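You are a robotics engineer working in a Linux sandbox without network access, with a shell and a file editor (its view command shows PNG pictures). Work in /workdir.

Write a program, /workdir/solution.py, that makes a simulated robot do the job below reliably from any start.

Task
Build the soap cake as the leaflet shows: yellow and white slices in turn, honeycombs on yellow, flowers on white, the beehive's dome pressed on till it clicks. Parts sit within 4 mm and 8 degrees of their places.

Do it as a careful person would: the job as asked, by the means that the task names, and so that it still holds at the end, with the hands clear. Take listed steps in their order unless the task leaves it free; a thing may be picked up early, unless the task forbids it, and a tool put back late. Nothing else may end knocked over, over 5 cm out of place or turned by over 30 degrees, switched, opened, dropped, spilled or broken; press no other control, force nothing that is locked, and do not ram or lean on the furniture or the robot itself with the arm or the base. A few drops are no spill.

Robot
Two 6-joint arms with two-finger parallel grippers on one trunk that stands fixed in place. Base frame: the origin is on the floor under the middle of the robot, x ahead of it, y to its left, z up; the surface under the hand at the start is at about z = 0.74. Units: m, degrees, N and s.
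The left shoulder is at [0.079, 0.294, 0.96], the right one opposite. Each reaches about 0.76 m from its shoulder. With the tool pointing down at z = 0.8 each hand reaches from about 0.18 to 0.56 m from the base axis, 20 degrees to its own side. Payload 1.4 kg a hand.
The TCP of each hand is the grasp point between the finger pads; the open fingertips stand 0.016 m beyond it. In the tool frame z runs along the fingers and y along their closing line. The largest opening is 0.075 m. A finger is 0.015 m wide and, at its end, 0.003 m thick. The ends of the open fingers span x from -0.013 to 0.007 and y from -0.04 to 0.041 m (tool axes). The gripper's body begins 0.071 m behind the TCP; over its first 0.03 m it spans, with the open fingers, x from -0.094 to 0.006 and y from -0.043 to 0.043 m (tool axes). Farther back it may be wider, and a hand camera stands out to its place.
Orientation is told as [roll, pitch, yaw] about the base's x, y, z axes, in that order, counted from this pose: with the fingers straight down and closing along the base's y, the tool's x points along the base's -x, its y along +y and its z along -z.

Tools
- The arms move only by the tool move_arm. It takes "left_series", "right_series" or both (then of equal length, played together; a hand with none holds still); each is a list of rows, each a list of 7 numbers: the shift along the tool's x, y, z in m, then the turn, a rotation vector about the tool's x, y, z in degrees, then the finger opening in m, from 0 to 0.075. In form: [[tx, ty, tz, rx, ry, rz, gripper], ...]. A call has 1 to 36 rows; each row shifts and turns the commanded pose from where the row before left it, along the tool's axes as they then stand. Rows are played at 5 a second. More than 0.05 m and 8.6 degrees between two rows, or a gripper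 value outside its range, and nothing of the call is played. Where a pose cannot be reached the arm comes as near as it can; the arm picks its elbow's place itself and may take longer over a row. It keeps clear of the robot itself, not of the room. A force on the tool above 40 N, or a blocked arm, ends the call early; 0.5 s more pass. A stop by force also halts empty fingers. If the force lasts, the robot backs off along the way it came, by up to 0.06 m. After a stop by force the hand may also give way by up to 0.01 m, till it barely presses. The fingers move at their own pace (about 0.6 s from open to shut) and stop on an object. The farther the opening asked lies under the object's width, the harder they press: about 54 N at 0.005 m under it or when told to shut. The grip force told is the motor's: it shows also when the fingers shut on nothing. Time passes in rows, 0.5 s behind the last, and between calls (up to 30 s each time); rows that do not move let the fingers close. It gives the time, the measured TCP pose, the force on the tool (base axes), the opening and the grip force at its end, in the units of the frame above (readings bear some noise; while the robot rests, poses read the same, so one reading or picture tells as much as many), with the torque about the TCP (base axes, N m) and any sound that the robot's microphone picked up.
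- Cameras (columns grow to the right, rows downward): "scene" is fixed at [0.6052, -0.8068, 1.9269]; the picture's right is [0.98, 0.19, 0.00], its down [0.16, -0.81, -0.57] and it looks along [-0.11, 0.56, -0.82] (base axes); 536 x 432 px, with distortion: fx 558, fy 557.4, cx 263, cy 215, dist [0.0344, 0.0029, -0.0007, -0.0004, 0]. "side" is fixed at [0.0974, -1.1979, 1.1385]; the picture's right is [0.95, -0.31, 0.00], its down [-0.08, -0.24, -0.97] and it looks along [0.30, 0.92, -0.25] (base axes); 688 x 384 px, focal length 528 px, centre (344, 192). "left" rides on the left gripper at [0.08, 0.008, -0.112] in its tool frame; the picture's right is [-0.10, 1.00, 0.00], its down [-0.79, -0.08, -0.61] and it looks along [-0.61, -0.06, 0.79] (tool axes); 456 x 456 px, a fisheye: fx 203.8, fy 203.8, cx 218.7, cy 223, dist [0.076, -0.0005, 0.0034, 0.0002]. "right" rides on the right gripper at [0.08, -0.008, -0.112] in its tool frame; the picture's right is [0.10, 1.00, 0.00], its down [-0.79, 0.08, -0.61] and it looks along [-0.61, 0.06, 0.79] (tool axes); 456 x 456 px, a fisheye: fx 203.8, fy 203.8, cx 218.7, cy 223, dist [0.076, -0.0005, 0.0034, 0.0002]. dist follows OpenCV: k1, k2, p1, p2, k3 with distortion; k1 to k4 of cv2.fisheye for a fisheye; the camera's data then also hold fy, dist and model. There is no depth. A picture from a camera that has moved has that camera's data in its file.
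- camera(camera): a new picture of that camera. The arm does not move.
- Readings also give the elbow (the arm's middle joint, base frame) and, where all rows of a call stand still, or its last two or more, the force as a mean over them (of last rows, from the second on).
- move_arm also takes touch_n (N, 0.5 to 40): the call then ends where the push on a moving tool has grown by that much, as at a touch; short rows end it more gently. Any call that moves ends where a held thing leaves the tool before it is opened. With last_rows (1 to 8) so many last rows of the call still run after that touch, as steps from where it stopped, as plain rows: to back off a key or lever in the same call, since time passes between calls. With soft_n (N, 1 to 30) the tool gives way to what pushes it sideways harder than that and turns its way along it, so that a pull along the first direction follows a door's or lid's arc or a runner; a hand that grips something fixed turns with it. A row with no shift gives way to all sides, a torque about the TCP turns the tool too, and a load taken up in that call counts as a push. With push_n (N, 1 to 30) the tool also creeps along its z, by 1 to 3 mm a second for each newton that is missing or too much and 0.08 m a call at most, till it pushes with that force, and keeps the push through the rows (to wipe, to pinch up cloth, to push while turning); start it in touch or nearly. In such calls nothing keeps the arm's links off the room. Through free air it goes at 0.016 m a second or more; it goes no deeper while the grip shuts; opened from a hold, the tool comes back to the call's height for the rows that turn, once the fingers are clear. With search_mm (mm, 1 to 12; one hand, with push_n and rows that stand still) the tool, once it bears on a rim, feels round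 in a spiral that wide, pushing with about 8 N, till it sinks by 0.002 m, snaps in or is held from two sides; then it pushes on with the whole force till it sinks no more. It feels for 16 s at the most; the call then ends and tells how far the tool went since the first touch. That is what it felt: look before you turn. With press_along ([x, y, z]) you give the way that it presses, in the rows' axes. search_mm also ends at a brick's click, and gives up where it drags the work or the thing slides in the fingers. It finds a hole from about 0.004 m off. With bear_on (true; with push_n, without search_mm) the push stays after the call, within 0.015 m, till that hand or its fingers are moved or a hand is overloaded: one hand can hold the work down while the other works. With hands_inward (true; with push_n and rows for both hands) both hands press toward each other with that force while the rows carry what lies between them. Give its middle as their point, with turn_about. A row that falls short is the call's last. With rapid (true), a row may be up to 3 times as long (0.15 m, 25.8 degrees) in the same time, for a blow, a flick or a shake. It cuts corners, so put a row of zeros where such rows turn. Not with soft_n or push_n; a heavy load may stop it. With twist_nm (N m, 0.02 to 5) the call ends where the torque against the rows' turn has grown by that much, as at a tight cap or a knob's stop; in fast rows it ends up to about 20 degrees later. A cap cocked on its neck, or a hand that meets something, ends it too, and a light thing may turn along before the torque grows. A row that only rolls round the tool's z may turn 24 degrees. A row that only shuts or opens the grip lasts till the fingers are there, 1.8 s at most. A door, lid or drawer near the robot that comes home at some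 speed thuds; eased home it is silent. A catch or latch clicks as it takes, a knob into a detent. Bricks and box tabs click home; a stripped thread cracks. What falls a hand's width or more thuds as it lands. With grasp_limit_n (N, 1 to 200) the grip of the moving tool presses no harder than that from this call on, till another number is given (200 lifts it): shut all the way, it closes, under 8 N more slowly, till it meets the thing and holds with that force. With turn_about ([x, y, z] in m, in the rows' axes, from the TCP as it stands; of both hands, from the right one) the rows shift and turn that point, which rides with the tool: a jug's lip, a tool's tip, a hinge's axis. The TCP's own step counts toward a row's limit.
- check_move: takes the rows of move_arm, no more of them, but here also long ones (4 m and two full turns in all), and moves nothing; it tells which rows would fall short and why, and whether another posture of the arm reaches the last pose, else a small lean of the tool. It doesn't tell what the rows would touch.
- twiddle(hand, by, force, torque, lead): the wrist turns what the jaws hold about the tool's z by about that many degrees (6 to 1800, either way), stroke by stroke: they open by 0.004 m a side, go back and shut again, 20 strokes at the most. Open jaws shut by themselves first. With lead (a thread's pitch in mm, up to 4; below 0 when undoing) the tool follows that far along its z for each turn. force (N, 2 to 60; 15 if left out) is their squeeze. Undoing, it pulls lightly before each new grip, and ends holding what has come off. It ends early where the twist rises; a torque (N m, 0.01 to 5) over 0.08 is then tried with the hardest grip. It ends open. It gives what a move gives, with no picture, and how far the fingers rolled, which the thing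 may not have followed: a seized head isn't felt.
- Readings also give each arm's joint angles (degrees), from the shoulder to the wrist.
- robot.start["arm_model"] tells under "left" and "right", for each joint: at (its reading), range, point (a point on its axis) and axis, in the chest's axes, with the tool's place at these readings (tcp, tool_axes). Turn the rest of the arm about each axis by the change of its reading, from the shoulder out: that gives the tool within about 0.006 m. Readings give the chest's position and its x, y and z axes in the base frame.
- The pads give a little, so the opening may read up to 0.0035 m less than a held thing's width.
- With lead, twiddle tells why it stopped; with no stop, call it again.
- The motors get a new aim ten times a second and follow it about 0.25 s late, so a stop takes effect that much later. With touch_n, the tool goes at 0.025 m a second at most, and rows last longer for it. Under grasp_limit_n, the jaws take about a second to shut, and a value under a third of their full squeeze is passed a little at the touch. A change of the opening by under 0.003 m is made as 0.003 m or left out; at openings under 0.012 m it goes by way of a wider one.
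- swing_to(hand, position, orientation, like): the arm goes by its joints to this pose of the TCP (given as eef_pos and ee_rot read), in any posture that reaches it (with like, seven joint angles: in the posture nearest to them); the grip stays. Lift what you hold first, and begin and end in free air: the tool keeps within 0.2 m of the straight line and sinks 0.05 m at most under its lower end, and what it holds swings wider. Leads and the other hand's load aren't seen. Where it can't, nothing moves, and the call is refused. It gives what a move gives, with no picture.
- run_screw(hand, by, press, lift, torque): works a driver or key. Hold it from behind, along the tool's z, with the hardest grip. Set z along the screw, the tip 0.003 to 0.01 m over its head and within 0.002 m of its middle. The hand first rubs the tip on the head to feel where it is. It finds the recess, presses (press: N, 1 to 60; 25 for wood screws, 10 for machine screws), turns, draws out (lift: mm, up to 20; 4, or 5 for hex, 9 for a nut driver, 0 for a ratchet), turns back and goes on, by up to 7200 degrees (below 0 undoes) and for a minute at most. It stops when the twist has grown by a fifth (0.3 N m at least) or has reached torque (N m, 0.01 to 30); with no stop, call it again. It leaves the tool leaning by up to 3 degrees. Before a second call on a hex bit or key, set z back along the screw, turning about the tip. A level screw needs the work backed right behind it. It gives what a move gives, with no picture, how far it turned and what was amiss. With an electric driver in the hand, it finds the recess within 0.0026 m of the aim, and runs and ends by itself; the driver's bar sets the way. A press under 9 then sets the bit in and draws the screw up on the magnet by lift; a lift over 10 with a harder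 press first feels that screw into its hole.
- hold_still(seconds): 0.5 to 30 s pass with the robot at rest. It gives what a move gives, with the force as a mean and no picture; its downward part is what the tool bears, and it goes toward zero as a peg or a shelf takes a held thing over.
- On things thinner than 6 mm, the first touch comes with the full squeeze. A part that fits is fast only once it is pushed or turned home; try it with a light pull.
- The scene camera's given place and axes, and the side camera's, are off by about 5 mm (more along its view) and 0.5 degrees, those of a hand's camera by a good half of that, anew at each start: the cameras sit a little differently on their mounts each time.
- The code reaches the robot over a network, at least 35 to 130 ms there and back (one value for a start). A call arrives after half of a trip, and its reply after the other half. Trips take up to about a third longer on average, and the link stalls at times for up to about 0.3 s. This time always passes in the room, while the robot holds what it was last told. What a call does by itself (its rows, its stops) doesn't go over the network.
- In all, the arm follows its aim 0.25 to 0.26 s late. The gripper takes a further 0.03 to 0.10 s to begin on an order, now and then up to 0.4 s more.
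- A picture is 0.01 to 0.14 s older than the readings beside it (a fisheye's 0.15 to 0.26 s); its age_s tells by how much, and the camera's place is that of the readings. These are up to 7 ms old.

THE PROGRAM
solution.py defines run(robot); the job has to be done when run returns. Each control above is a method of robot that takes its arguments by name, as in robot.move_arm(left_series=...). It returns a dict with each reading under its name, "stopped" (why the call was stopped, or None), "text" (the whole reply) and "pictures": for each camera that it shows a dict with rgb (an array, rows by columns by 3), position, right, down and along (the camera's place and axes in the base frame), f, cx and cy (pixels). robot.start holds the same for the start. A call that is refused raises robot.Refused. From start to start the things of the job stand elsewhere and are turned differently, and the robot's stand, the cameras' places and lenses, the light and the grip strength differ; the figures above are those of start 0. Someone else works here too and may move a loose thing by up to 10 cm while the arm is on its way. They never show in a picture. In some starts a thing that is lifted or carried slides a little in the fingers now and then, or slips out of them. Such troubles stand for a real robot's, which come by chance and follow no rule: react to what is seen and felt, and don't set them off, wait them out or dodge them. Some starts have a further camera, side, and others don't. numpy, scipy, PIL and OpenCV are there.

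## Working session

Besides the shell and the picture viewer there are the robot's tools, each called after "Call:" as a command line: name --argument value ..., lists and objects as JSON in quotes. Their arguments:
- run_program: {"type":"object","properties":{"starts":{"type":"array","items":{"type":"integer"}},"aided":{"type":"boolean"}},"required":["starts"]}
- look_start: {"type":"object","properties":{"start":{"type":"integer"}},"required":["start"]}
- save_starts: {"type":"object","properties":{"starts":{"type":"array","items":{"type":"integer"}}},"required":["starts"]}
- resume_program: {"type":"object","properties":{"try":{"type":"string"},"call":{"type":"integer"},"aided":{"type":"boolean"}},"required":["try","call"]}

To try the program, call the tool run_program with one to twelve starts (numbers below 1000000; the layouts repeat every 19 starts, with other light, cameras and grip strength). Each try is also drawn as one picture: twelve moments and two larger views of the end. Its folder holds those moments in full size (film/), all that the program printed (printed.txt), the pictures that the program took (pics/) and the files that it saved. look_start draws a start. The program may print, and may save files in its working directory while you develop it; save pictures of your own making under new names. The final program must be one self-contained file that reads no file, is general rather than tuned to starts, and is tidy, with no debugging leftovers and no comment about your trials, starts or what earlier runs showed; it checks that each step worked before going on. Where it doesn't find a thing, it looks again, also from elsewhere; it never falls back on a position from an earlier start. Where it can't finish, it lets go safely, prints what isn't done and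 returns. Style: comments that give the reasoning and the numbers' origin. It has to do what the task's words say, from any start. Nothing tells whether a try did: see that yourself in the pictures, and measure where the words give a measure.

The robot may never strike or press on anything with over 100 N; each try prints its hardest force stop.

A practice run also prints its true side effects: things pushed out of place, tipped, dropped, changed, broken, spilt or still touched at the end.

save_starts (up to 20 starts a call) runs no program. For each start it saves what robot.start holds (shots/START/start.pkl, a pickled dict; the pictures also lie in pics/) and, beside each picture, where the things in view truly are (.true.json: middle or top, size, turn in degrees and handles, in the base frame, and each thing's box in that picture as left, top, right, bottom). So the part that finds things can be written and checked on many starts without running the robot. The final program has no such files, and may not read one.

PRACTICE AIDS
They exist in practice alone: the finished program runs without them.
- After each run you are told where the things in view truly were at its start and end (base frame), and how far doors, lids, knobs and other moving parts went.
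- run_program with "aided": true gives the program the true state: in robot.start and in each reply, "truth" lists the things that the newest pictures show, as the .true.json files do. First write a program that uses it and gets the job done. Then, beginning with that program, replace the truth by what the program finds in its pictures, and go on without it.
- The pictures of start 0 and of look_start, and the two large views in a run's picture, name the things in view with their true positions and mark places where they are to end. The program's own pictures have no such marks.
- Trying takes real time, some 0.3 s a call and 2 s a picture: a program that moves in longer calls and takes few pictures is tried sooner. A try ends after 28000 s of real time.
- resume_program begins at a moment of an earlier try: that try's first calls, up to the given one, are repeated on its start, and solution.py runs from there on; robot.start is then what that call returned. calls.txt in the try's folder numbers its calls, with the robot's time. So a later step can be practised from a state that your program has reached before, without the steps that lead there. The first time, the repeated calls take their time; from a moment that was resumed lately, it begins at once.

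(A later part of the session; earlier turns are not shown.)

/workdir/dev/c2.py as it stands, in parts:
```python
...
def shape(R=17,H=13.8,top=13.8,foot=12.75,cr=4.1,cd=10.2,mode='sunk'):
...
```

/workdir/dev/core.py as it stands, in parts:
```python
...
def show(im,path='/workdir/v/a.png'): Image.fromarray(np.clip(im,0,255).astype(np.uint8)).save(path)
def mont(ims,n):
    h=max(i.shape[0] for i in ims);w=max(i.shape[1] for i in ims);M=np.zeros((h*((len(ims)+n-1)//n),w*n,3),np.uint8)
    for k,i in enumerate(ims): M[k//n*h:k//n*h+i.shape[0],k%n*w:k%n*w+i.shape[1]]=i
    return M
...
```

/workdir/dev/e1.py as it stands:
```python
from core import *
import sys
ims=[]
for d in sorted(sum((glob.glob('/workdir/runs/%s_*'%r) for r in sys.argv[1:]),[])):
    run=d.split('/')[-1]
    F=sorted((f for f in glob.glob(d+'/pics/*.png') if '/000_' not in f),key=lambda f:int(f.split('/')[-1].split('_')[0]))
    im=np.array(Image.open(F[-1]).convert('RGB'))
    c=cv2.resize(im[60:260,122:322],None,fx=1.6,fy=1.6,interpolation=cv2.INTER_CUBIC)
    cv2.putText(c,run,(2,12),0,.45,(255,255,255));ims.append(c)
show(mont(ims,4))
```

View /workdir/v/a.png

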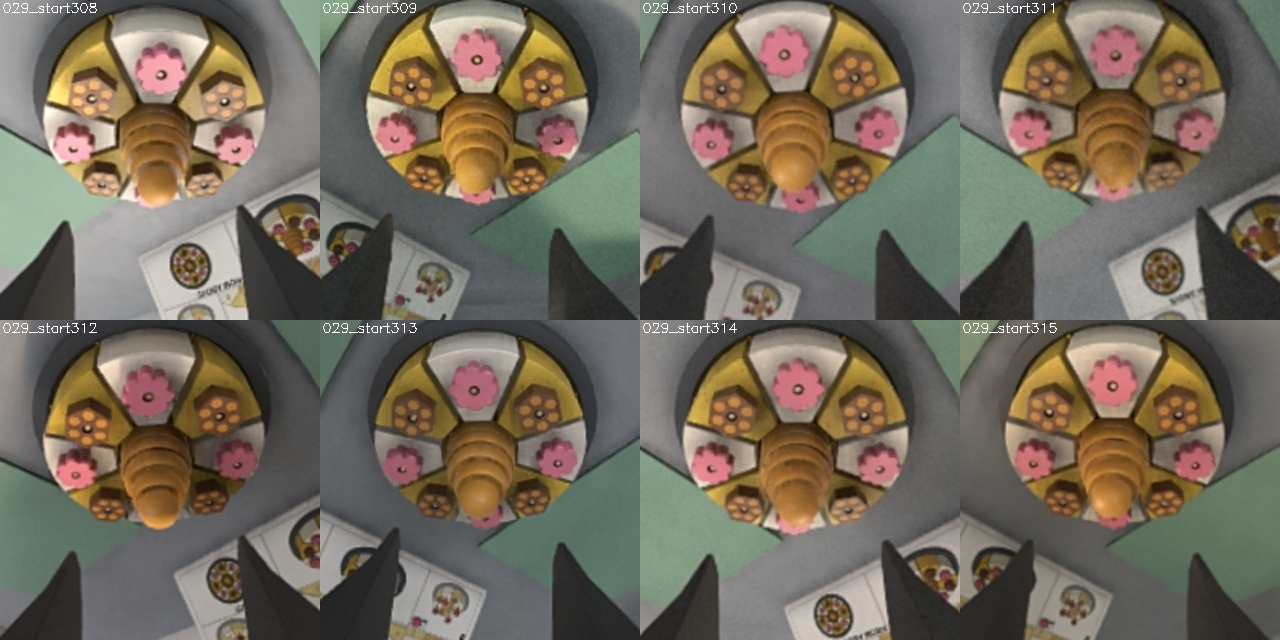

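View /workdir/runs/029_start312/film.png

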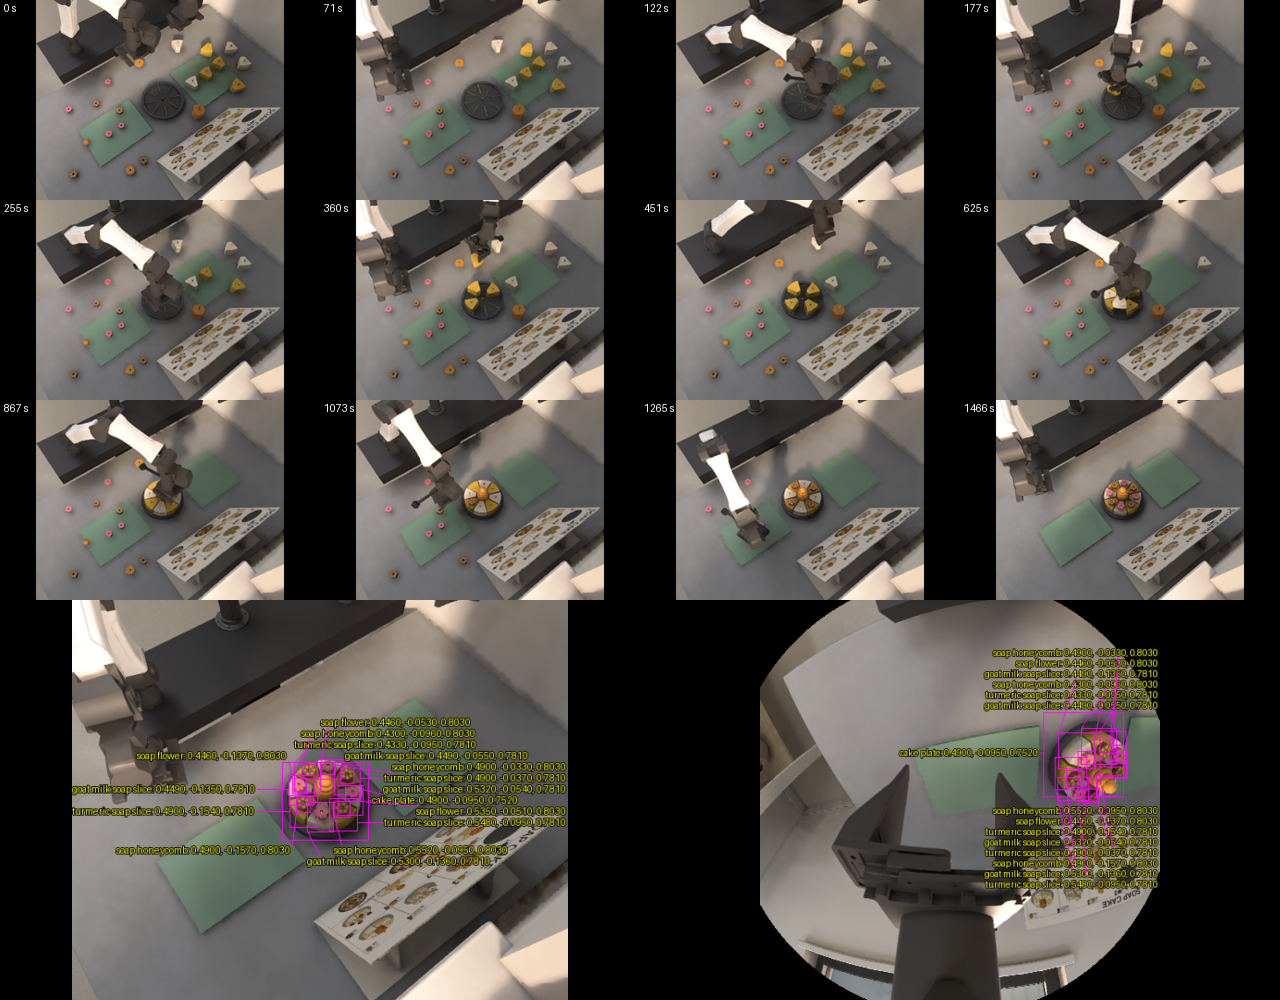

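Call:
run_program --starts '[316,317,318,319,320,321,322,323]'

```text
start 316: the program ran to its end; ended at 1432 s after 822 calls; force stops 0; side effects: none; picture: runs/030_start316/film.png
truly, at the start (base frame, m): cake plate middle [0.49, 0.055, 0.752], turned -90.0 degrees; soap honeycomb middle [0.241, -0.34, 0.747], turned 16.0 degrees; goat milk soap slice middle [0.444, 0.525, 0.767], turned 51.0 degrees; soap flower middle [0.553, -0.168, 0.753], turned -60.0 degrees; turmeric soap slice middle [0.318, 0.293, 0.767], turned -29.0 degrees; turmeric soap slice middle [0.682, 0.514, 0.767], turned 31.0 degrees; soap honeycomb middle [0.514, -0.403, 0.747], turned -67.0 degrees; goat milk soap slice middle [0.514, 0.219, 0.773], turned 175.0 degrees; goat milk soap slice middle [0.608, 0.342, 0.773], turned 95.0 degrees; turmeric soap slice middle [0.514, 0.31, 0.773], turned 180.0 degrees; soap honeycomb middle [0.518, -0.29, 0.753], turned 151.0 degrees; goat milk soap slice middle [0.464, 0.403, 0.773], turned 172.0 degrees; soap flower middle [0.394, -0.18, 0.753], turned -12.0 degrees; soap flower middle [0.489, -0.232, 0.753], turned -95.0 degrees; turmeric soap slice middle [0.407, 0.215, 0.773], turned -15.0 degrees; soap honeycomb middle [0.223, -0.241, 0.747], turned 35.0 degrees
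truly, at the end (base frame, m): cake plate middle [0.49, 0.055, 0.752], turned -90.0 degrees; soap honeycomb middle [0.552, 0.055, 0.803], turned 120.0 degrees; goat milk soap slice middle [0.531, 0.096, 0.781], turned 45.0 degrees; soap flower middle [0.447, 0.099, 0.803], turned -135.0 degrees; turmeric soap slice middle [0.433, 0.055, 0.781], turned 180.0 degrees; turmeric soap slice middle [0.548, 0.055, 0.781], turned 1.0 degrees; soap honeycomb middle [0.49, -0.006, 0.803], turned -29.0 degrees; goat milk soap slice middle [0.449, 0.013, 0.781], turned -135.0 degrees; goat milk soap slice middle [0.531, 0.013, 0.781], turned -45.0 degrees; turmeric soap slice middle [0.49, -0.003, 0.781], turned -90.0 degrees; soap honeycomb middle [0.43, 0.054, 0.803], turned 121.0 degrees; goat milk soap slice middle [0.449, 0.096, 0.781], turned 135.0 degrees; soap flower middle [0.448, 0.01, 0.803], turned -135.0 degrees; soap flower middle [0.534, 0.098, 0.803], turned 0.0 degrees; turmeric soap slice middle [0.49, 0.112, 0.781], turned 90.0 degrees; soap honeycomb middle [0.489, 0.115, 0.803], turned 90.0 degrees
the left arm stopped: stopped in row 6 (left hand): the held thing left the tool; the commanded pose is now the measured one
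the left arm stopped: stopped in row 7 (left hand): the held thing left the tool; the commanded pose is now the measured one
the left arm stopped: stopped in row 6 (left hand): the held thing left the tool; the commanded pose is now the measured one
the cake is complete

start 317: the program ran to its end; ended at 1401 s after 844 calls; force stops 0; side effects: none; picture: runs/030_start317/film.png
truly, at the start (base frame, m): cake plate middle [0.49, -0.045, 0.752], turned -90.0 degrees; soap honeycomb middle [0.663, -0.136, 0.747], turned 122.0 degrees; goat milk soap slice middle [0.325, 0.189, 0.767], turned 93.0 degrees; soap flower middle [0.491, -0.188, 0.753], turned -46.0 degrees; turmeric soap slice middle [0.709, 0.308, 0.767], turned -126.0 degrees; turmeric soap slice middle [0.421, 0.21, 0.773], turned 5.0 degrees; soap honeycomb middle [0.673, -0.283, 0.747], turned -114.0 degrees; goat milk soap slice middle [0.514, 0.119, 0.773], turned 175.0 degrees; goat milk soap slice middle [0.475, 0.428, 0.767], turned 127.0 degrees; turmeric soap slice middle [0.514, 0.21, 0.773], turned 180.0 degrees; soap honeycomb middle [0.699, -0.441, 0.747], turned 79.0 degrees; goat milk soap slice middle [0.574, 0.332, 0.773], turned 116.0 degrees; soap flower middle [0.43, -0.198, 0.753], turned -149.0 degrees; soap flower middle [0.485, -0.337, 0.753], turned -95.0 degrees; turmeric soap slice middle [0.652, 0.202, 0.771], turned 7.0 degrees; soap honeycomb middle [0.421, -0.455, 0.75], turned 85.0 degrees
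truly, at the end (base frame, m): cake plate middle [0.49, -0.045, 0.752], turned -90.0 degrees; soap honeycomb middle [0.552, -0.046, 0.803], turned 60.0 degrees; goat milk soap slice middle [0.45, -0.005, 0.781], turned 134.0 degrees; soap flower middle [0.448, -0.002, 0.803], turned -136.0 degrees; turmeric soap slice middle [0.549, -0.046, 0.781], turned -1.0 degrees; turmeric soap slice middle [0.49, 0.013, 0.781], turned 90.0 degrees; soap honeycomb middle [0.49, 0.017, 0.803], turned -31.0 degrees; goat milk soap slice middle [0.449, -0.087, 0.781], turned -136.0 degrees; goat milk soap slice middle [0.53, -0.086, 0.781], turned -45.0 degrees; turmeric soap slice middle [0.433, -0.045, 0.781], turned -180.0 degrees; soap honeycomb middle [0.491, -0.105, 0.803], turned 150.0 degrees; goat milk soap slice middle [0.531, -0.005, 0.781], turned 45.0 degrees; soap flower middle [0.446, -0.089, 0.803], turned 135.0 degrees; soap flower middle [0.533, -0.002, 0.803], turned -135.0 degrees; turmeric soap slice middle [0.49, -0.102, 0.781], turned -90.0 degrees; soap honeycomb middle [0.429, -0.045, 0.803], turned 180.0 degrees
the yellow slice is not seen where it was
the right arm stopped: stopped in row 2 (right hand): the held thing left the tool; the commanded pose is now the measured one
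the dome is not seen where it was
the cake is complete

start 318: the program ran to its end; ended at 1295 s after 767 calls; force stops 0; side effects: none; picture: runs/030_start318/film.png
truly, at the start (base frame, m): cake plate middle [0.459, -0.05, 0.752], turned -90.0 degrees; soap honeycomb middle [0.657, -0.132, 0.747], turned -157.0 degrees; goat milk soap slice middle [0.286, 0.177, 0.767], turned 134.0 degrees; soap flower middle [0.639, -0.212, 0.747], turned 129.0 degrees; turmeric soap slice middle [0.366, 0.408, 0.767], turned -99.0 degrees; turmeric soap slice middle [0.41, 0.322, 0.773], turned -69.0 degrees; soap honeycomb middle [0.711, -0.389, 0.747], turned 86.0 degrees; goat milk soap slice middle [0.513, 0.12, 0.773], turned 175.0 degrees; goat milk soap slice middle [0.765, 0.344, 0.767], turned -136.0 degrees; turmeric soap slice middle [0.513, 0.21, 0.773], turned 180.0 degrees; soap honeycomb middle [0.433, -0.345, 0.753], turned -13.0 degrees; goat milk soap slice middle [0.52, 0.345, 0.773], turned 132.0 degrees; soap flower middle [0.455, -0.517, 0.747], turned -32.0 degrees; soap flower middle [0.485, -0.337, 0.753], turned -95.0 degrees; turmeric soap slice middle [0.593, 0.21, 0.773], turned -5.0 degrees; soap honeycomb middle [0.207, -0.335, 0.747], turned 136.0 degrees
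truly, at the end (base frame, m): cake plate middle [0.459, -0.05, 0.752], turned -90.0 degrees; soap honeycomb middle [0.458, 0.012, 0.803], turned -90.0 degrees; goat milk soap slice middle [0.417, -0.009, 0.781], turned 135.0 degrees; soap flower middle [0.501, -0.006, 0.803], turned -180.0 degrees; turmeric soap slice middle [0.458, 0.008, 0.781], turned 91.0 degrees; turmeric soap slice middle [0.46, -0.106, 0.781], turned -90.0 degrees; soap honeycomb middle [0.521, -0.049, 0.803], turned 122.0 degrees; goat milk soap slice middle [0.418, -0.092, 0.781], turned -134.0 degrees; goat milk soap slice middle [0.501, -0.091, 0.781], turned -44.0 degrees; turmeric soap slice middle [0.403, -0.051, 0.781], turned -179.0 degrees; soap honeycomb middle [0.399, -0.051, 0.803], turned 60.0 degrees; goat milk soap slice middle [0.499, -0.009, 0.781], turned 45.0 degrees; soap flower middle [0.416, -0.095, 0.803], turned 46.0 degrees; soap flower middle [0.503, -0.094, 0.803], turned -180.0 degrees; turmeric soap slice middle [0.517, -0.049, 0.781], turned 1.0 degrees; soap honeycomb middle [0.459, -0.109, 0.803], turned 91.0 degrees
the cake is complete

start 319: the program ran to its end; ended at 1258 s after 764 calls; force stops 0; side effects: none; picture: runs/030_start319/film.png
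truly, at the start (base frame, m): cake plate middle [0.477, -0.042, 0.752], turned -89.0 degrees; soap honeycomb middle [0.42, -0.199, 0.753], turned 75.0 degrees; goat milk soap slice middle [0.302, 0.131, 0.767], turned -112.0 degrees; soap flower middle [0.328, -0.226, 0.747], turned 132.0 degrees; turmeric soap slice middle [0.421, 0.345, 0.773], turned 165.0 degrees; turmeric soap slice middle [0.337, 0.233, 0.767], turned -77.0 degrees; soap honeycomb middle [0.69, -0.321, 0.747], turned 45.0 degrees; goat milk soap slice middle [0.514, 0.119, 0.773], turned 175.0 degrees; goat milk soap slice middle [0.498, 0.3, 0.773], turned 91.0 degrees; turmeric soap slice middle [0.514, 0.21, 0.773], turned 180.0 degrees; soap honeycomb middle [0.555, -0.501, 0.747], turned 70.0 degrees; goat milk soap slice middle [0.59, 0.222, 0.773], turned -8.0 degrees; soap flower middle [0.644, -0.197, 0.747], turned 41.0 degrees; soap flower middle [0.485, -0.337, 0.753], turned -95.0 degrees; turmeric soap slice middle [0.564, 0.457, 0.767], turned -8.0 degrees; soap honeycomb middle [0.42, -0.474, 0.747], turned 154.0 degrees
truly, at the end (base frame, m): cake plate middle [0.477, -0.042, 0.752], turned -89.0 degrees; soap honeycomb middle [0.477, -0.104, 0.803], turned -149.0 degrees; goat milk soap slice middle [0.437, -0.083, 0.781], turned -134.0 degrees; soap flower middle [0.434, -0.086, 0.803], turned -179.0 degrees; turmeric soap slice middle [0.476, 0.015, 0.781], turned 92.0 degrees; turmeric soap slice middle [0.478, -0.1, 0.781], turned -89.0 degrees; soap honeycomb middle [0.539, -0.042, 0.803], turned 61.0 degrees; goat milk soap slice middle [0.518, -0.083, 0.781], turned -44.0 degrees; goat milk soap slice middle [0.435, -0.002, 0.781], turned 136.0 degrees; turmeric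 soap slice middle [0.42, -0.044, 0.781], turned -179.0 degrees; soap honeycomb middle [0.477, 0.019, 0.803], turned -149.0 degrees; goat milk soap slice middle [0.518, -0.001, 0.781], turned 46.0 degrees; soap flower middle [0.521, 0.002, 0.803], turned 46.0 degrees; soap flower middle [0.521, -0.086, 0.803], turned -179.0 degrees; turmeric soap slice middle [0.535, -0.042, 0.781], turned 1.0 degrees; soap honeycomb middle [0.418, -0.044, 0.803], turned -59.0 degrees
the cake is complete

start 320: the program ran to its end; ended at 1350 s after 834 calls; force stops 0; side effects: none; picture: runs/030_start320/film.png
truly, at the start (base frame, m): cake plate middle [0.491, -0.045, 0.752], turned -92.0 degrees; soap honeycomb middle [0.672, -0.294, 0.747], turned -82.0 degrees; goat milk soap slice middle [0.5, 0.128, 0.773], turned 14.0 degrees; soap flower middle [0.346, -0.107, 0.747], turned -21.0 degrees; turmeric soap slice middle [0.332, 0.228, 0.767], turned 1.0 degrees; turmeric soap slice middle [0.28, 0.141, 0.767], turned -33.0 degrees; soap honeycomb middle [0.367, -0.489, 0.747], turned -176.0 degrees; goat milk soap slice middle [0.405, 0.306, 0.773], turned -3.0 degrees; goat milk soap slice middle [0.519, 0.515, 0.767], turned -90.0 degrees; turmeric soap slice middle [0.514, 0.21, 0.773], turned 180.0 degrees; soap honeycomb middle [0.523, -0.448, 0.751], turned -21.0 degrees; goat milk soap slice middle [0.543, 0.331, 0.773], turned 46.0 degrees; soap flower middle [0.561, -0.237, 0.753], turned -134.0 degrees; soap flower middle [0.485, -0.337, 0.753], turned -95.0 degrees; turmeric soap slice middle [0.593, 0.21, 0.773], turned -5.0 degrees; soap honeycomb middle [0.577, -0.382, 0.753], turned -176.0 degrees
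truly, at the end (base frame, m): cake plate middle [0.491, -0.045, 0.752], turned -92.0 degrees; soap honeycomb middle [0.493, 0.015, 0.803], turned 28.0 degrees; goat milk soap slice middle [0.452, -0.002, 0.781], turned 132.0 degrees; soap flower middle [0.447, -0.088, 0.803], turned -46.0 degrees; turmeric soap slice middle [0.494, 0.012, 0.781], turned 88.0 degrees; turmeric soap slice middle [0.489, -0.102, 0.781], turned -92.0 degrees; soap honeycomb middle [0.43, -0.044, 0.803], turned -63.0 degrees; goat milk soap slice middle [0.53, -0.087, 0.781], turned -47.0 degrees; goat milk soap slice middle [0.449, -0.085, 0.781], turned -137.0 degrees; turmeric soap slice middle [0.433, -0.043, 0.781], turned 178.0 degrees; soap honeycomb middle [0.488, -0.106, 0.803], turned 148.0 degrees; goat milk soap slice middle [0.533, -0.006, 0.781], turned 42.0 degrees; soap flower middle [0.536, -0.004, 0.803], turned 42.0 degrees; soap flower middle [0.533, -0.089, 0.803], turned -93.0 degrees; turmeric soap slice middle [0.547, -0.047, 0.781], turned -2.0 degrees; soap honeycomb middle [0.551, -0.047, 0.803], turned 178.0 degrees
the right arm stopped: stopped in row 6 (right hand): the held thing left the tool; the commanded pose is now the measured one
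the cake is complete

start 321: the program ran to its end; ended at 1276 s after 778 calls; force stops 0; side effects: none; picture: runs/030_start321/film.png
truly, at the start (base frame, m): cake plate middle [0.49, -0.095, 0.752], turned -90.0 degrees; soap honeycomb middle [0.418, -0.532, 0.747], turned -136.0 degrees; goat milk soap slice middle [0.601, 0.164, 0.773], turned -145.0 degrees; soap flower middle [0.741, -0.35, 0.747], turned 13.0 degrees; turmeric soap slice middle [0.38, 0.247, 0.773], turned 140.0 degrees; turmeric soap slice middle [0.421, 0.16, 0.773], turned 5.0 degrees; soap honeycomb middle [0.262, -0.149, 0.747], turned -154.0 degrees; goat milk soap slice middle [0.514, 0.069, 0.773], turned 175.0 degrees; goat milk soap slice middle [0.475, 0.264, 0.773], turned 20.0 degrees; turmeric soap slice middle [0.514, 0.16, 0.773], turned 180.0 degrees; soap honeycomb middle [0.328, -0.226, 0.747], turned 51.0 degrees; goat milk soap slice middle [0.628, 0.359, 0.767], turned -27.0 degrees; soap flower middle [0.464, -0.444, 0.753], turned 48.0 degrees; soap flower middle [0.485, -0.387, 0.753], turned -95.0 degrees; turmeric soap slice middle [0.299, 0.135, 0.767], turned -11.0 degrees; soap honeycomb middle [0.305, -0.462, 0.747], turned -84.0 degrees
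truly, at the end (base frame, m): cake plate middle [0.49, -0.095, 0.752], turned -90.0 degrees; soap honeycomb middle [0.491, -0.034, 0.803], turned -90.0 degrees; goat milk soap slice middle [0.449, -0.136, 0.781], turned -135.0 degrees; soap flower middle [0.534, -0.053, 0.803], turned 135.0 degrees; turmeric soap slice middle [0.548, -0.096, 0.781], turned 1.0 degrees; turmeric soap slice middle [0.491, -0.038, 0.781], turned 90.0 degrees; soap honeycomb middle [0.552, -0.096, 0.803], turned 121.0 degrees; goat milk soap slice middle [0.448, -0.055, 0.781], turned 135.0 degrees; goat milk soap slice middle [0.531, -0.055, 0.781], turned 45.0 degrees; turmeric soap slice middle [0.432, -0.095, 0.781], turned 180.0 degrees; soap honeycomb middle [0.429, -0.095, 0.803], turned 179.0 degrees; goat milk soap slice middle [0.531, -0.136, 0.781], turned -46.0 degrees; soap flower middle [0.446, -0.052, 0.803], turned -136.0 degrees; soap flower middle [0.534, -0.138, 0.803], turned 179.0 degrees; turmeric soap slice middle [0.489, -0.153, 0.781], turned -90.0 degrees; soap honeycomb middle [0.488, -0.157, 0.803], turned 90.0 degrees
the cake is complete

start 322: the program ran to its end; ended at 1534 s after 908 calls; force stops 0; side effects: none; picture: runs/030_start322/film.png
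truly, at the start (base frame, m): cake plate middle [0.489, 0.05, 0.752], turned -88.0 degrees; soap honeycomb middle [0.672, -0.163, 0.747], turned -100.0 degrees; goat milk soap slice middle [0.427, 0.373, 0.773], turned -76.0 degrees; soap flower middle [0.757, -0.305, 0.747], turned -49.0 degrees; turmeric soap slice middle [0.655, 0.284, 0.771], turned -161.0 degrees; turmeric soap slice middle [0.292, 0.189, 0.767], turned 40.0 degrees; soap honeycomb middle [0.447, -0.092, 0.753], turned -12.0 degrees; goat milk soap slice middle [0.432, 0.276, 0.773], turned -106.0 degrees; goat milk soap slice middle [0.724, 0.409, 0.767], turned -63.0 degrees; turmeric soap slice middle [0.514, 0.31, 0.773], turned 180.0 degrees; soap honeycomb middle [0.582, 0.197, 0.753], turned 56.0 degrees; goat milk soap slice middle [0.453, 0.538, 0.767], turned 138.0 degrees; soap flower middle [0.434, -0.333, 0.753], turned -7.0 degrees; soap flower middle [0.485, -0.237, 0.753], turned -95.0 degrees; turmeric soap slice middle [0.301, 0.293, 0.767], turned -15.0 degrees; soap honeycomb middle [0.535, -0.36, 0.747], turned -172.0 degrees
truly, at the end (base frame, m): cake plate middle [0.489, 0.05, 0.752], turned -88.0 degrees; soap honeycomb middle [0.551, 0.052, 0.803], turned 1.0 degrees; goat milk soap slice middle [0.447, 0.09, 0.781], turned 137.0 degrees; soap flower middle [0.533, 0.008, 0.803], turned 91.0 degrees; turmeric soap slice middle [0.547, 0.052, 0.781], turned 2.0 degrees; turmeric soap slice middle [0.487, 0.107, 0.781], turned 92.0 degrees; soap honeycomb middle [0.426, 0.048, 0.803], turned 62.0 degrees; goat milk soap slice middle [0.449, 0.008, 0.781], turned -134.0 degrees; goat milk soap slice middle [0.531, 0.01, 0.781], turned -44.0 degrees; turmeric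 soap slice middle [0.49, -0.007, 0.781], turned -88.0 degrees; soap honeycomb middle [0.488, 0.11, 0.803], turned -28.0 degrees; goat milk soap slice middle [0.528, 0.091, 0.781], turned 47.0 degrees; soap flower middle [0.445, 0.092, 0.803], turned -179.0 degrees; soap flower middle [0.531, 0.093, 0.803], turned 92.0 degrees; turmeric soap slice middle [0.43, 0.049, 0.781], turned -179.0 degrees; soap honeycomb middle [0.491, -0.01, 0.803], turned -29.0 degrees
no hold takes the flower to its place
the cake is complete

start 323: the program ran to its end; ended at 1404 s after 840 calls; force stops 0; side effects: none; picture: runs/030_start323/film.png
truly, at the start (base frame, m): cake plate middle [0.49, 0.055, 0.752], turned -90.0 degrees; soap honeycomb middle [0.369, -0.378, 0.747], turned 26.0 degrees; goat milk soap slice middle [0.425, 0.302, 0.773], turned 138.0 degrees; soap flower middle [0.2, 0.022, 0.747], turned 180.0 degrees; turmeric soap slice middle [0.625, 0.317, 0.773], turned 94.0 degrees; turmeric soap slice middle [0.295, 0.207, 0.767], turned -101.0 degrees; soap honeycomb middle [0.5, -0.304, 0.753], turned -151.0 degrees; goat milk soap slice middle [0.648, 0.105, 0.767], turned 174.0 degrees; goat milk soap slice middle [0.551, 0.428, 0.773], turned 71.0 degrees; turmeric soap slice middle [0.514, 0.31, 0.773], turned 180.0 degrees; soap honeycomb middle [0.528, 0.193, 0.753], turned 134.0 degrees; goat milk soap slice middle [0.486, 0.526, 0.767], turned -73.0 degrees; soap flower middle [0.407, -0.125, 0.753], turned -24.0 degrees; soap flower middle [0.48, -0.235, 0.753], turned -96.0 degrees; turmeric soap slice middle [0.755, 0.43, 0.767], turned -114.0 degrees; soap honeycomb middle [0.583, -0.192, 0.753], turned 177.0 degrees
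truly, at the end (base frame, m): cake plate middle [0.49, 0.055, 0.752], turned -90.0 degrees; soap honeycomb middle [0.491, -0.006, 0.803], turned -150.0 degrees; goat milk soap slice middle [0.531, 0.095, 0.781], turned 45.0 degrees; soap flower middle [0.534, 0.098, 0.803], turned -90.0 degrees; turmeric soap slice middle [0.491, -0.003, 0.781], turned -90.0 degrees; turmeric soap slice middle [0.433, 0.055, 0.781], turned -180.0 degrees; soap honeycomb middle [0.489, 0.115, 0.803], turned 151.0 degrees; goat milk soap slice middle [0.531, 0.013, 0.781], turned -45.0 degrees; goat milk soap slice middle [0.449, 0.097, 0.781], turned 135.0 degrees; turmeric soap slice middle [0.49, 0.112, 0.781], turned 90.0 degrees; soap honeycomb middle [0.429, 0.055, 0.803], turned -59.0 degrees; goat milk soap slice middle [0.45, 0.014, 0.781], turned -136.0 degrees; soap flower middle [0.447, 0.1, 0.803], turned -89.0 degrees; soap flower middle [0.534, 0.011, 0.803], turned -90.0 degrees; turmeric soap slice middle [0.548, 0.054, 0.781], turned 0.0 degrees; soap honeycomb middle [0.552, 0.054, 0.803], turned -61.0 degrees
no hold takes the small ring to its place
no hold takes the flower to its place
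the cake is complete
```

```bash
cd /workdir && python dev/e1.py 030; ls runs/030_start316 runs/030_start316/film | head -40; md5sum solution.py; grep -ic click runs/029_*/calls.txt runs/030_*/calls.txt; grep -i -m3 'thud' runs/029_*/calls.txt runs/030_*/calls.txt | cut -c1-200; head -c 600 runs/030_start316/calls.txt
```

```text
runs/030_start316:
calls.txt
film
film.png
pics
printed.txt
solution.py

runs/030_start316/film:
00_0s.png
01_52s.png
02_111s.png
03_157s.png
04_221s.png
05_323s.png
06_504s.png
07_695s.png
08_859s.png
09_1005s.png
10_1236s.png
11_1432s.png
dd091d18934640bf9d34a6f73d0fdb3e  solution.py
runs/029_start308/calls.txt:0
runs/029_start309/calls.txt:0
runs/029_start310/calls.txt:0
runs/029_start311/calls.txt:0
runs/029_start312/calls.txt:0
runs/029_start313/calls.txt:0
runs/029_start314/calls.txt:0
runs/029_start315/calls.txt:0
runs/030_start316/calls.txt:0
runs/030_start317/calls.txt:0
runs/030_start318/calls.txt:0
runs/030_start319/calls.txt:0
runs/030_start320/calls.txt:0
runs/030_start321/calls.txt:0
runs/030_start322/calls.txt:0
runs/030_start323/calls.txt:0
1 0.8 s swing_to
2 3.1 s move_arm
3 3.9 s swing_to
4 7.0 s move_arm
5 11.2 s move_arm
6 11.3 s camera
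7 23.4 s move_arm
8 23.6 s camera
9 28.7 s move_arm
10 29.6 s swing_to
11 34.2 s move_arm
12 34.4 s camera
13 44.2 s move_arm
14 44.3 s camera
15 48.3 s move_arm
16 49.1 s swing_to
17 51.9 s move_arm
18 52.1 s camera
19 56.0 s move_arm
20 56.1 s camera
21 59.9 s move_arm
22 60.0 s camera
23 63.6 s move_arm
24 63.7 s camera
25 67.2 s move_arm
26 67.3 s camera
27 70.9 s move_arm
28 71.1 s camera
29 75.0 s move_arm
30 75.2 s camera
31 78.5 s move_arm
32 78.7 s camera
33 81.8 s move_arm
34 82.0 s 
```

View /workdir/v/a.png

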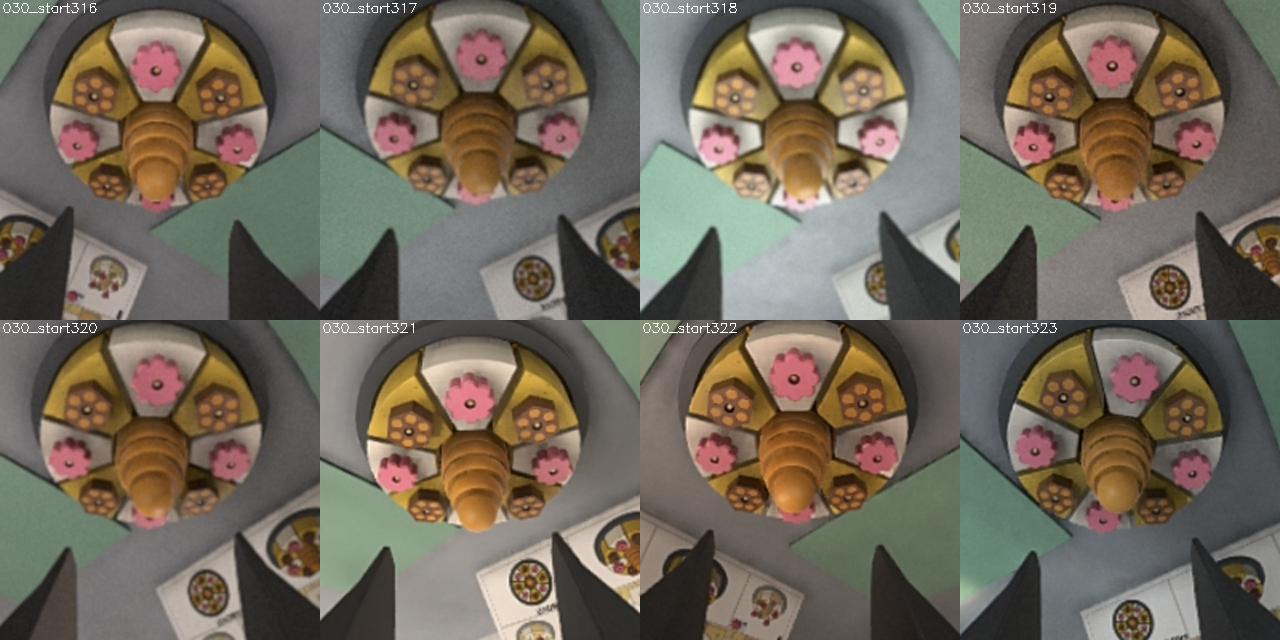

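```bash
cd /workdir && grep -n -i 'click' solution.py; grep -n 'is complete' -B14 -A8 solution.py | tail -50
cat > /tmp/meas.py <<'E'
import numpy as np
# end truth from the run replies: plate; then kind x y turn
D={
308:"508 -50 -90|h 507 -111 -149|s 466 -91 -135|f 552 -6 44|s 566 -49 0|s 450 -50 180|h 570 -49 -180|s 549 -9 44|s 467 -9 135|s 507 -107 -90|h 509 12 -89|s 548 -91 -45|f 464 -94 135|f 551 -93 -90|s 508 8 91|h 446 -50 180",
309:"490 55 -90|h 491 116 151|s 450 15 -135|f 532 99 89|s 490 -2 -90|s 490 113 90|h 491 -5 -31|s 449 96 135|s 532 14 -45|s 432 56 -180|h 553 55 -120|s 530 96 45|f 447 99 -45|f 535 12 -89|s 548 55 0|h 429 56 -180",
310:"472 -41 -92|h 411 -39 -63|s 433 2 133|f 517 0 -137|s 475 17 87|s 470 -99 -92|h 534 -44 118|s 514 -2 43|s 430 -81 -138|s 415 -39 177|h 470 -103 147|s 511 -85 -47|f 427 -83 132|f 513 -88 178|s 530 -44 -2|h 475 20 -153",
311:"490 -45 -90|h 429 -45 -60|s 450 -5 135|f 534 -87 -90|s 549 -45 0|s 432 -46 -180|h 491 16 30|s 531 -85 -45|s 531 -4 45|s 490 12 89|h 552 -45 -2|s 449 -86 -135|f 534 -1 -180|f 446 -89 179|s 490 -102 -90|h 491 -106 -31",
312:"490 -95 -90|h 552 -95 0|s 449 -55 135|f 446 -137 90|s 433 -95 -180|s 490 -154 -90|h 430 -96 -60|s 449 -135 -135|s 532 -54 44|s 490 -37 90|h 490 -157 149|s 530 -136 -45|f 535 -51 45|f 446 -53 1|s 548 -95 0|h 490 -33 151",
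313:"492 11 -90|h 553 12 61|s 451 -30 -135|f 448 -32 135|s 492 -47 -90|s 492 68 91|h 492 -51 30|s 532 52 45|s 533 -30 -45|s 434 12 180|h 431 11 0|s 452 52 135|f 536 -32 44|f 449 54 -135|s 549 12 0|h 492 71 90",
314:"490 -45 -90|h 490 -105 149|s 530 -86 -45|f 447 -2 -89|s 489 13 90|s 549 -45 0|h 490 16 -150|s 448 -86 -136|s 531 -4 45|s 433 -45 -180|h 430 -45 60|s 449 -5 135|f 534 -1 0|f 445 -89 -90|s 490 -102 -90|h 553 -45 120",
315:"490 55 -90|h 490 -6 -90|s 449 96 135|f 534 12 180|s 490 -3 -90|s 490 113 90|h 490 116 151|s 532 14 -45|s 531 95 45|s 433 55 180|h 430 55 0|s 449 14 -135|f 534 98 -91|f 446 99 136|s 548 55 0|h 553 55 -121",
316:"490 55 -90|h 552 55 120|s 531 96 45|f 447 99 -135|s 433 55 180|s 548 55 1|h 490 -6 -29|s 449 13 -135|s 531 13 -45|s 490 -3 -90|h 430 54 121|s 449 96 135|f 448 10 -135|f 534 98 0|s 490 112 90|h 489 115 90",
317:"490 -45 -90|h 552 -46 60|s 450 -5 134|f 448 -2 -136|s 549 -46 -1|s 490 13 90|h 490 17 -31|s 449 -87 -136|s 530 -86 -45|s 433 -45 -180|h 491 -105 150|s 531 -5 45|f 446 -89 135|f 533 -2 -135|s 490 -102 -90|h 429 -45 180",
318:"459 -50 -90|h 458 12 -90|s 417 -9 135|f 501 -6 -180|s 458 8 91|s 460 -106 -90|h 521 -49 122|s 418 -92 -134|s 501 -91 -44|s 403 -51 -179|h 399 -51 60|s 499 -9 45|f 416 -95 46|f 503 -94 -180|s 517 -49 1|h 459 -109 91",
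319:"477 -42 -89|h 477 -104 -149|s 437 -83 -134|f 434 -86 -179|s 476 15 92|s 478 -100 -89|h 539 -42 61|s 518 -83 -44|s 435 -2 136|s 420 -44 -179|h 477 19 -149|s 518 -1 46|f 521 2 46|f 521 -86 -179|s 535 -42 1|h 418 -44 -59",
320:"491 -45 -92|h 493 15 28|s 452 -2 132|f 447 -88 -46|s 494 12 88|s 489 -102 -92|h 430 -44 -63|s 530 -87 -47|s 449 -85 -137|s 433 -43 178|h 488 -106 148|s 533 -6 42|f 536 -4 42|f 533 -89 -93|s 547 -47 -2|h 551 -47 178",
321:"490 -95 -90|h 491 -34 -90|s 449 -136 -135|f 534 -53 135|s 548 -96 1|s 491 -38 90|h 552 -96 121|s 448 -55 135|s 531 -55 45|s 432 -95 180|h 429 -95 179|s 531 -136 -46|f 446 -52 -136|f 534 -138 179|s 489 -153 -90|h 488 -157 90",
322:"489 50 -88|h 551 52 1|s 447 90 137|f 533 8 91|s 547 52 2|s 487 107 92|h 426 48 62|s 449 8 -134|s 531 10 -44|s 490 -7 -88|h 488 110 -28|s 528 91 47|f 445 92 -179|f 531 93 92|s 430 49 -179|h 491 -10 -29",
323:"490 55 -90|h 491 -6 -150|s 531 95 45|f 534 98 -90|s 491 -3 -90|s 433 55 -180|h 489 115 151|s 531 13 -45|s 449 97 135|s 490 112 90|h 429 55 -59|s 450 14 -136|f 447 100 -89|f 534 11 -90|s 548 54 0|h 552 54 -61"}
R={'s':57.8,'h':61.1,'f':61.5};S={'s':360,'h':60,'f':45}
for k,t in D.items():
    p=t.split('|');x,y,a=map(float,p[0].split());md=ma=0
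    for q in p[1:]:
        n,u,v,b=q.split();u=float(u)-x;v=float(v)-y;b=float(b)
        s=a+45*round((np.degrees(np.arctan2(v,u))-a)/45)
        md=max(md,np.hypot(u-R[n]*np.cos(np.radians(s)),v-R[n]*np.sin(np.radians(s))))
        ma=max(ma,abs((b-s+S[n]/2)%S[n]-S[n]/2))
    print(k,round(md,1),ma,end=' ; ')
E
python /tmp/meas.py; echo; grep -c 'left the tool' runs/029_*/printed.txt runs/030_*/printed.txt | tr '\n' ' '; cat runs/029_*/printed.txt runs/030_*/printed.txt | grep -c 'left the tool'
grep -n -E 'open\(|pickle|imwrite|truth|\.save\(|TODO|DEBUG|start [0-9]+|trial' solution.py | head
cd dev && python - <<'E'
from core import *
ims=[]
for d in sorted(glob.glob('/workdir/runs/029_*')+glob.glob('/workdir/runs/030_*')):
    f=sorted(glob.glob(d+'/film/*.png'))[-1]
    im=np.array(Image.open(f).convert('RGB'))
    c=cv2.resize(im,(400,int(400*im.shape[0]/im.shape[1])),interpolation=cv2.INTER_AREA)
    c=cv2.resize(c,(400,322))
    cv2.putText(c,d[-3:],(2,14),0,.5,(255,255,0));ims.append(c)
show(mont(ims,4))
E
```

```text
1:"""Builds the soap cake: yellow and white slices in turn, the beehive with its dome clicked on,
994:        self.seated, self.clicked = False, False
1116:            snaps = "snap" in sounds or "click" in sounds
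1117:            self.load.clicked = (self.load.clicked or snaps) and "pop" not in sounds
1908:                down = thing.clicked or down and self.press(hand, over)
1939:            if not hand.load.clicked and hand.push < 35:
1942:        return hand.load.clicked
1985:                    thing.clicked if thing.kind is DOME else seat.misfit(thing) < 0.75):
2038:        if hand.load and hand.load.clicked:     # lifting it would pull the whole hive out
2058-        empty = self.empty_seats()
2059-        thing = None if held or self.hive.part else self.hemmed_in()
2060-        if thing:
2061-            self.shift([thing], free_spots(self.scene, thing.kind))
2062-            return False
2063-        if empty:
2064-            kind = min((seat.kind for seat in empty), key=PARTS.index)
2065-            self.advance([seat for seat in empty if seat.kind is kind])
2066-            return False
2067-        for hand in self.hands_in_turn():
2068-            self.look_at(*self.scene.plate.position[:2], hands=[hand])
2069-        return not self.empty_seats()
2070-
2071-    def build(self):
2072:        """Steps on till the cake is complete, or 16 steps in a row have brought it no further."""
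2073-        for hand in self.hands:
2074-            hand.restart()
2075-            with contextlib.suppress(Setback):      # any place high up will do to begin with
2076-                hand.follow(hand.swing(hand.tool, hand.parked()))
2077-        setback, fewest, idle = None, len(self.seats), 0
2078-        while idle < 16:
2079-            try:
2080-                if setback:
--
2085-            except self.troubles as error:
2086-                setback = error
2087-            empty = len(self.empty_seats())
2088-            fewest, idle = min(fewest, empty), 0 if empty < fewest else idle + 1
2089-
2090-    def finish(self):
2091-        """Leaves the hands empty and clear, and tells what isn't done."""
2092-        for _ in range(4):
2093-            with contextlib.suppress(*self.troubles):
2094-                if self.active.load or self.active.opening == 0:
2095-                    self.recover(Jam("the job is given up"))
2096-                self.park(self.active)
2097-                break
2098-        missing = [seat.kind.name for seat in self.empty_seats()]
2099:        print("not in place: " + ", ".join(missing) if missing else "the cake is complete")
2100-
2101-
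2102-def run(robot):
2103-    builder = Builder(robot)
2104-    try:
2105-        builder.build()
2106-    finally:
2107-        builder.finish()
308 1.3 1.0 ; 309 1.9 1.0 ; 310 2.2 1.0 ; 311 1.6 2.0 ; 312 1.6 1.0 ; 313 1.3 1.0 ; 314 1.9 1.0 ; 315 1.9 1.0 ; 316 2.1 1.0 ; 317 1.6 1.0 ; 318 2.1 2.0 ; 319 2.3 1.0 ; 320 1.8 1.0 ; 321 2.2 1.0 ; 322 2.0 1.0 ; 323 1.6 1.0 ; 
runs/029_start308/printed.txt:1 runs/029_start309/printed.txt:1 runs/029_start310/printed.txt:2 runs/029_start311/printed.txt:1 runs/029_start312/printed.txt:0 runs/029_start313/printed.txt:2 runs/029_start314/printed.txt:0 runs/029_start315/printed.txt:1 runs/030_start316/printed.txt:3 runs/030_start317/printed.txt:1 runs/030_start318/printed.txt:0 runs/030_start319/printed.txt:0 runs/030_start320/printed.txt:1 runs/030_start321/printed.txt:0 runs/030_start322/printed.txt:0 runs/030_start323/printed.txt:0 13
```

View /workdir/v/a.png

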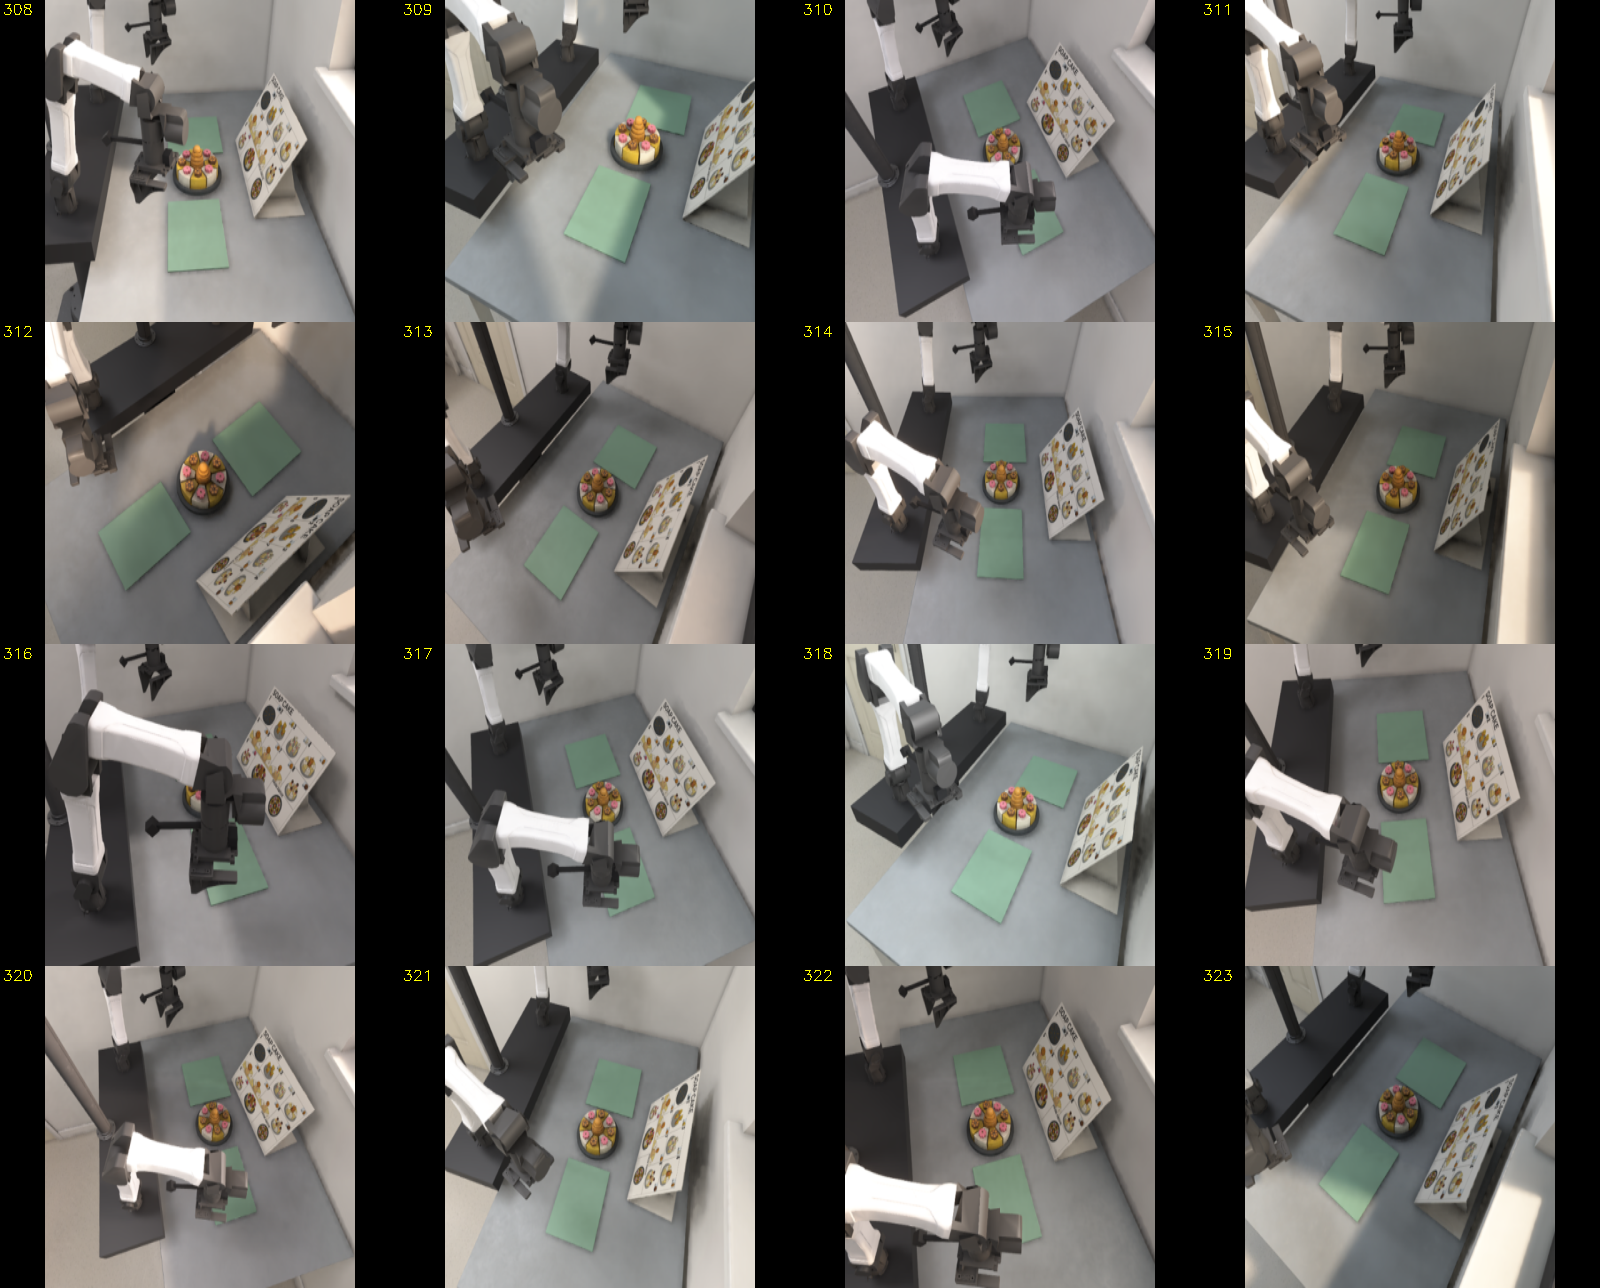

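```bash
cd /workdir && cmp solution.py runs/030_start323/solution.py && echo same
```

```text
same
```

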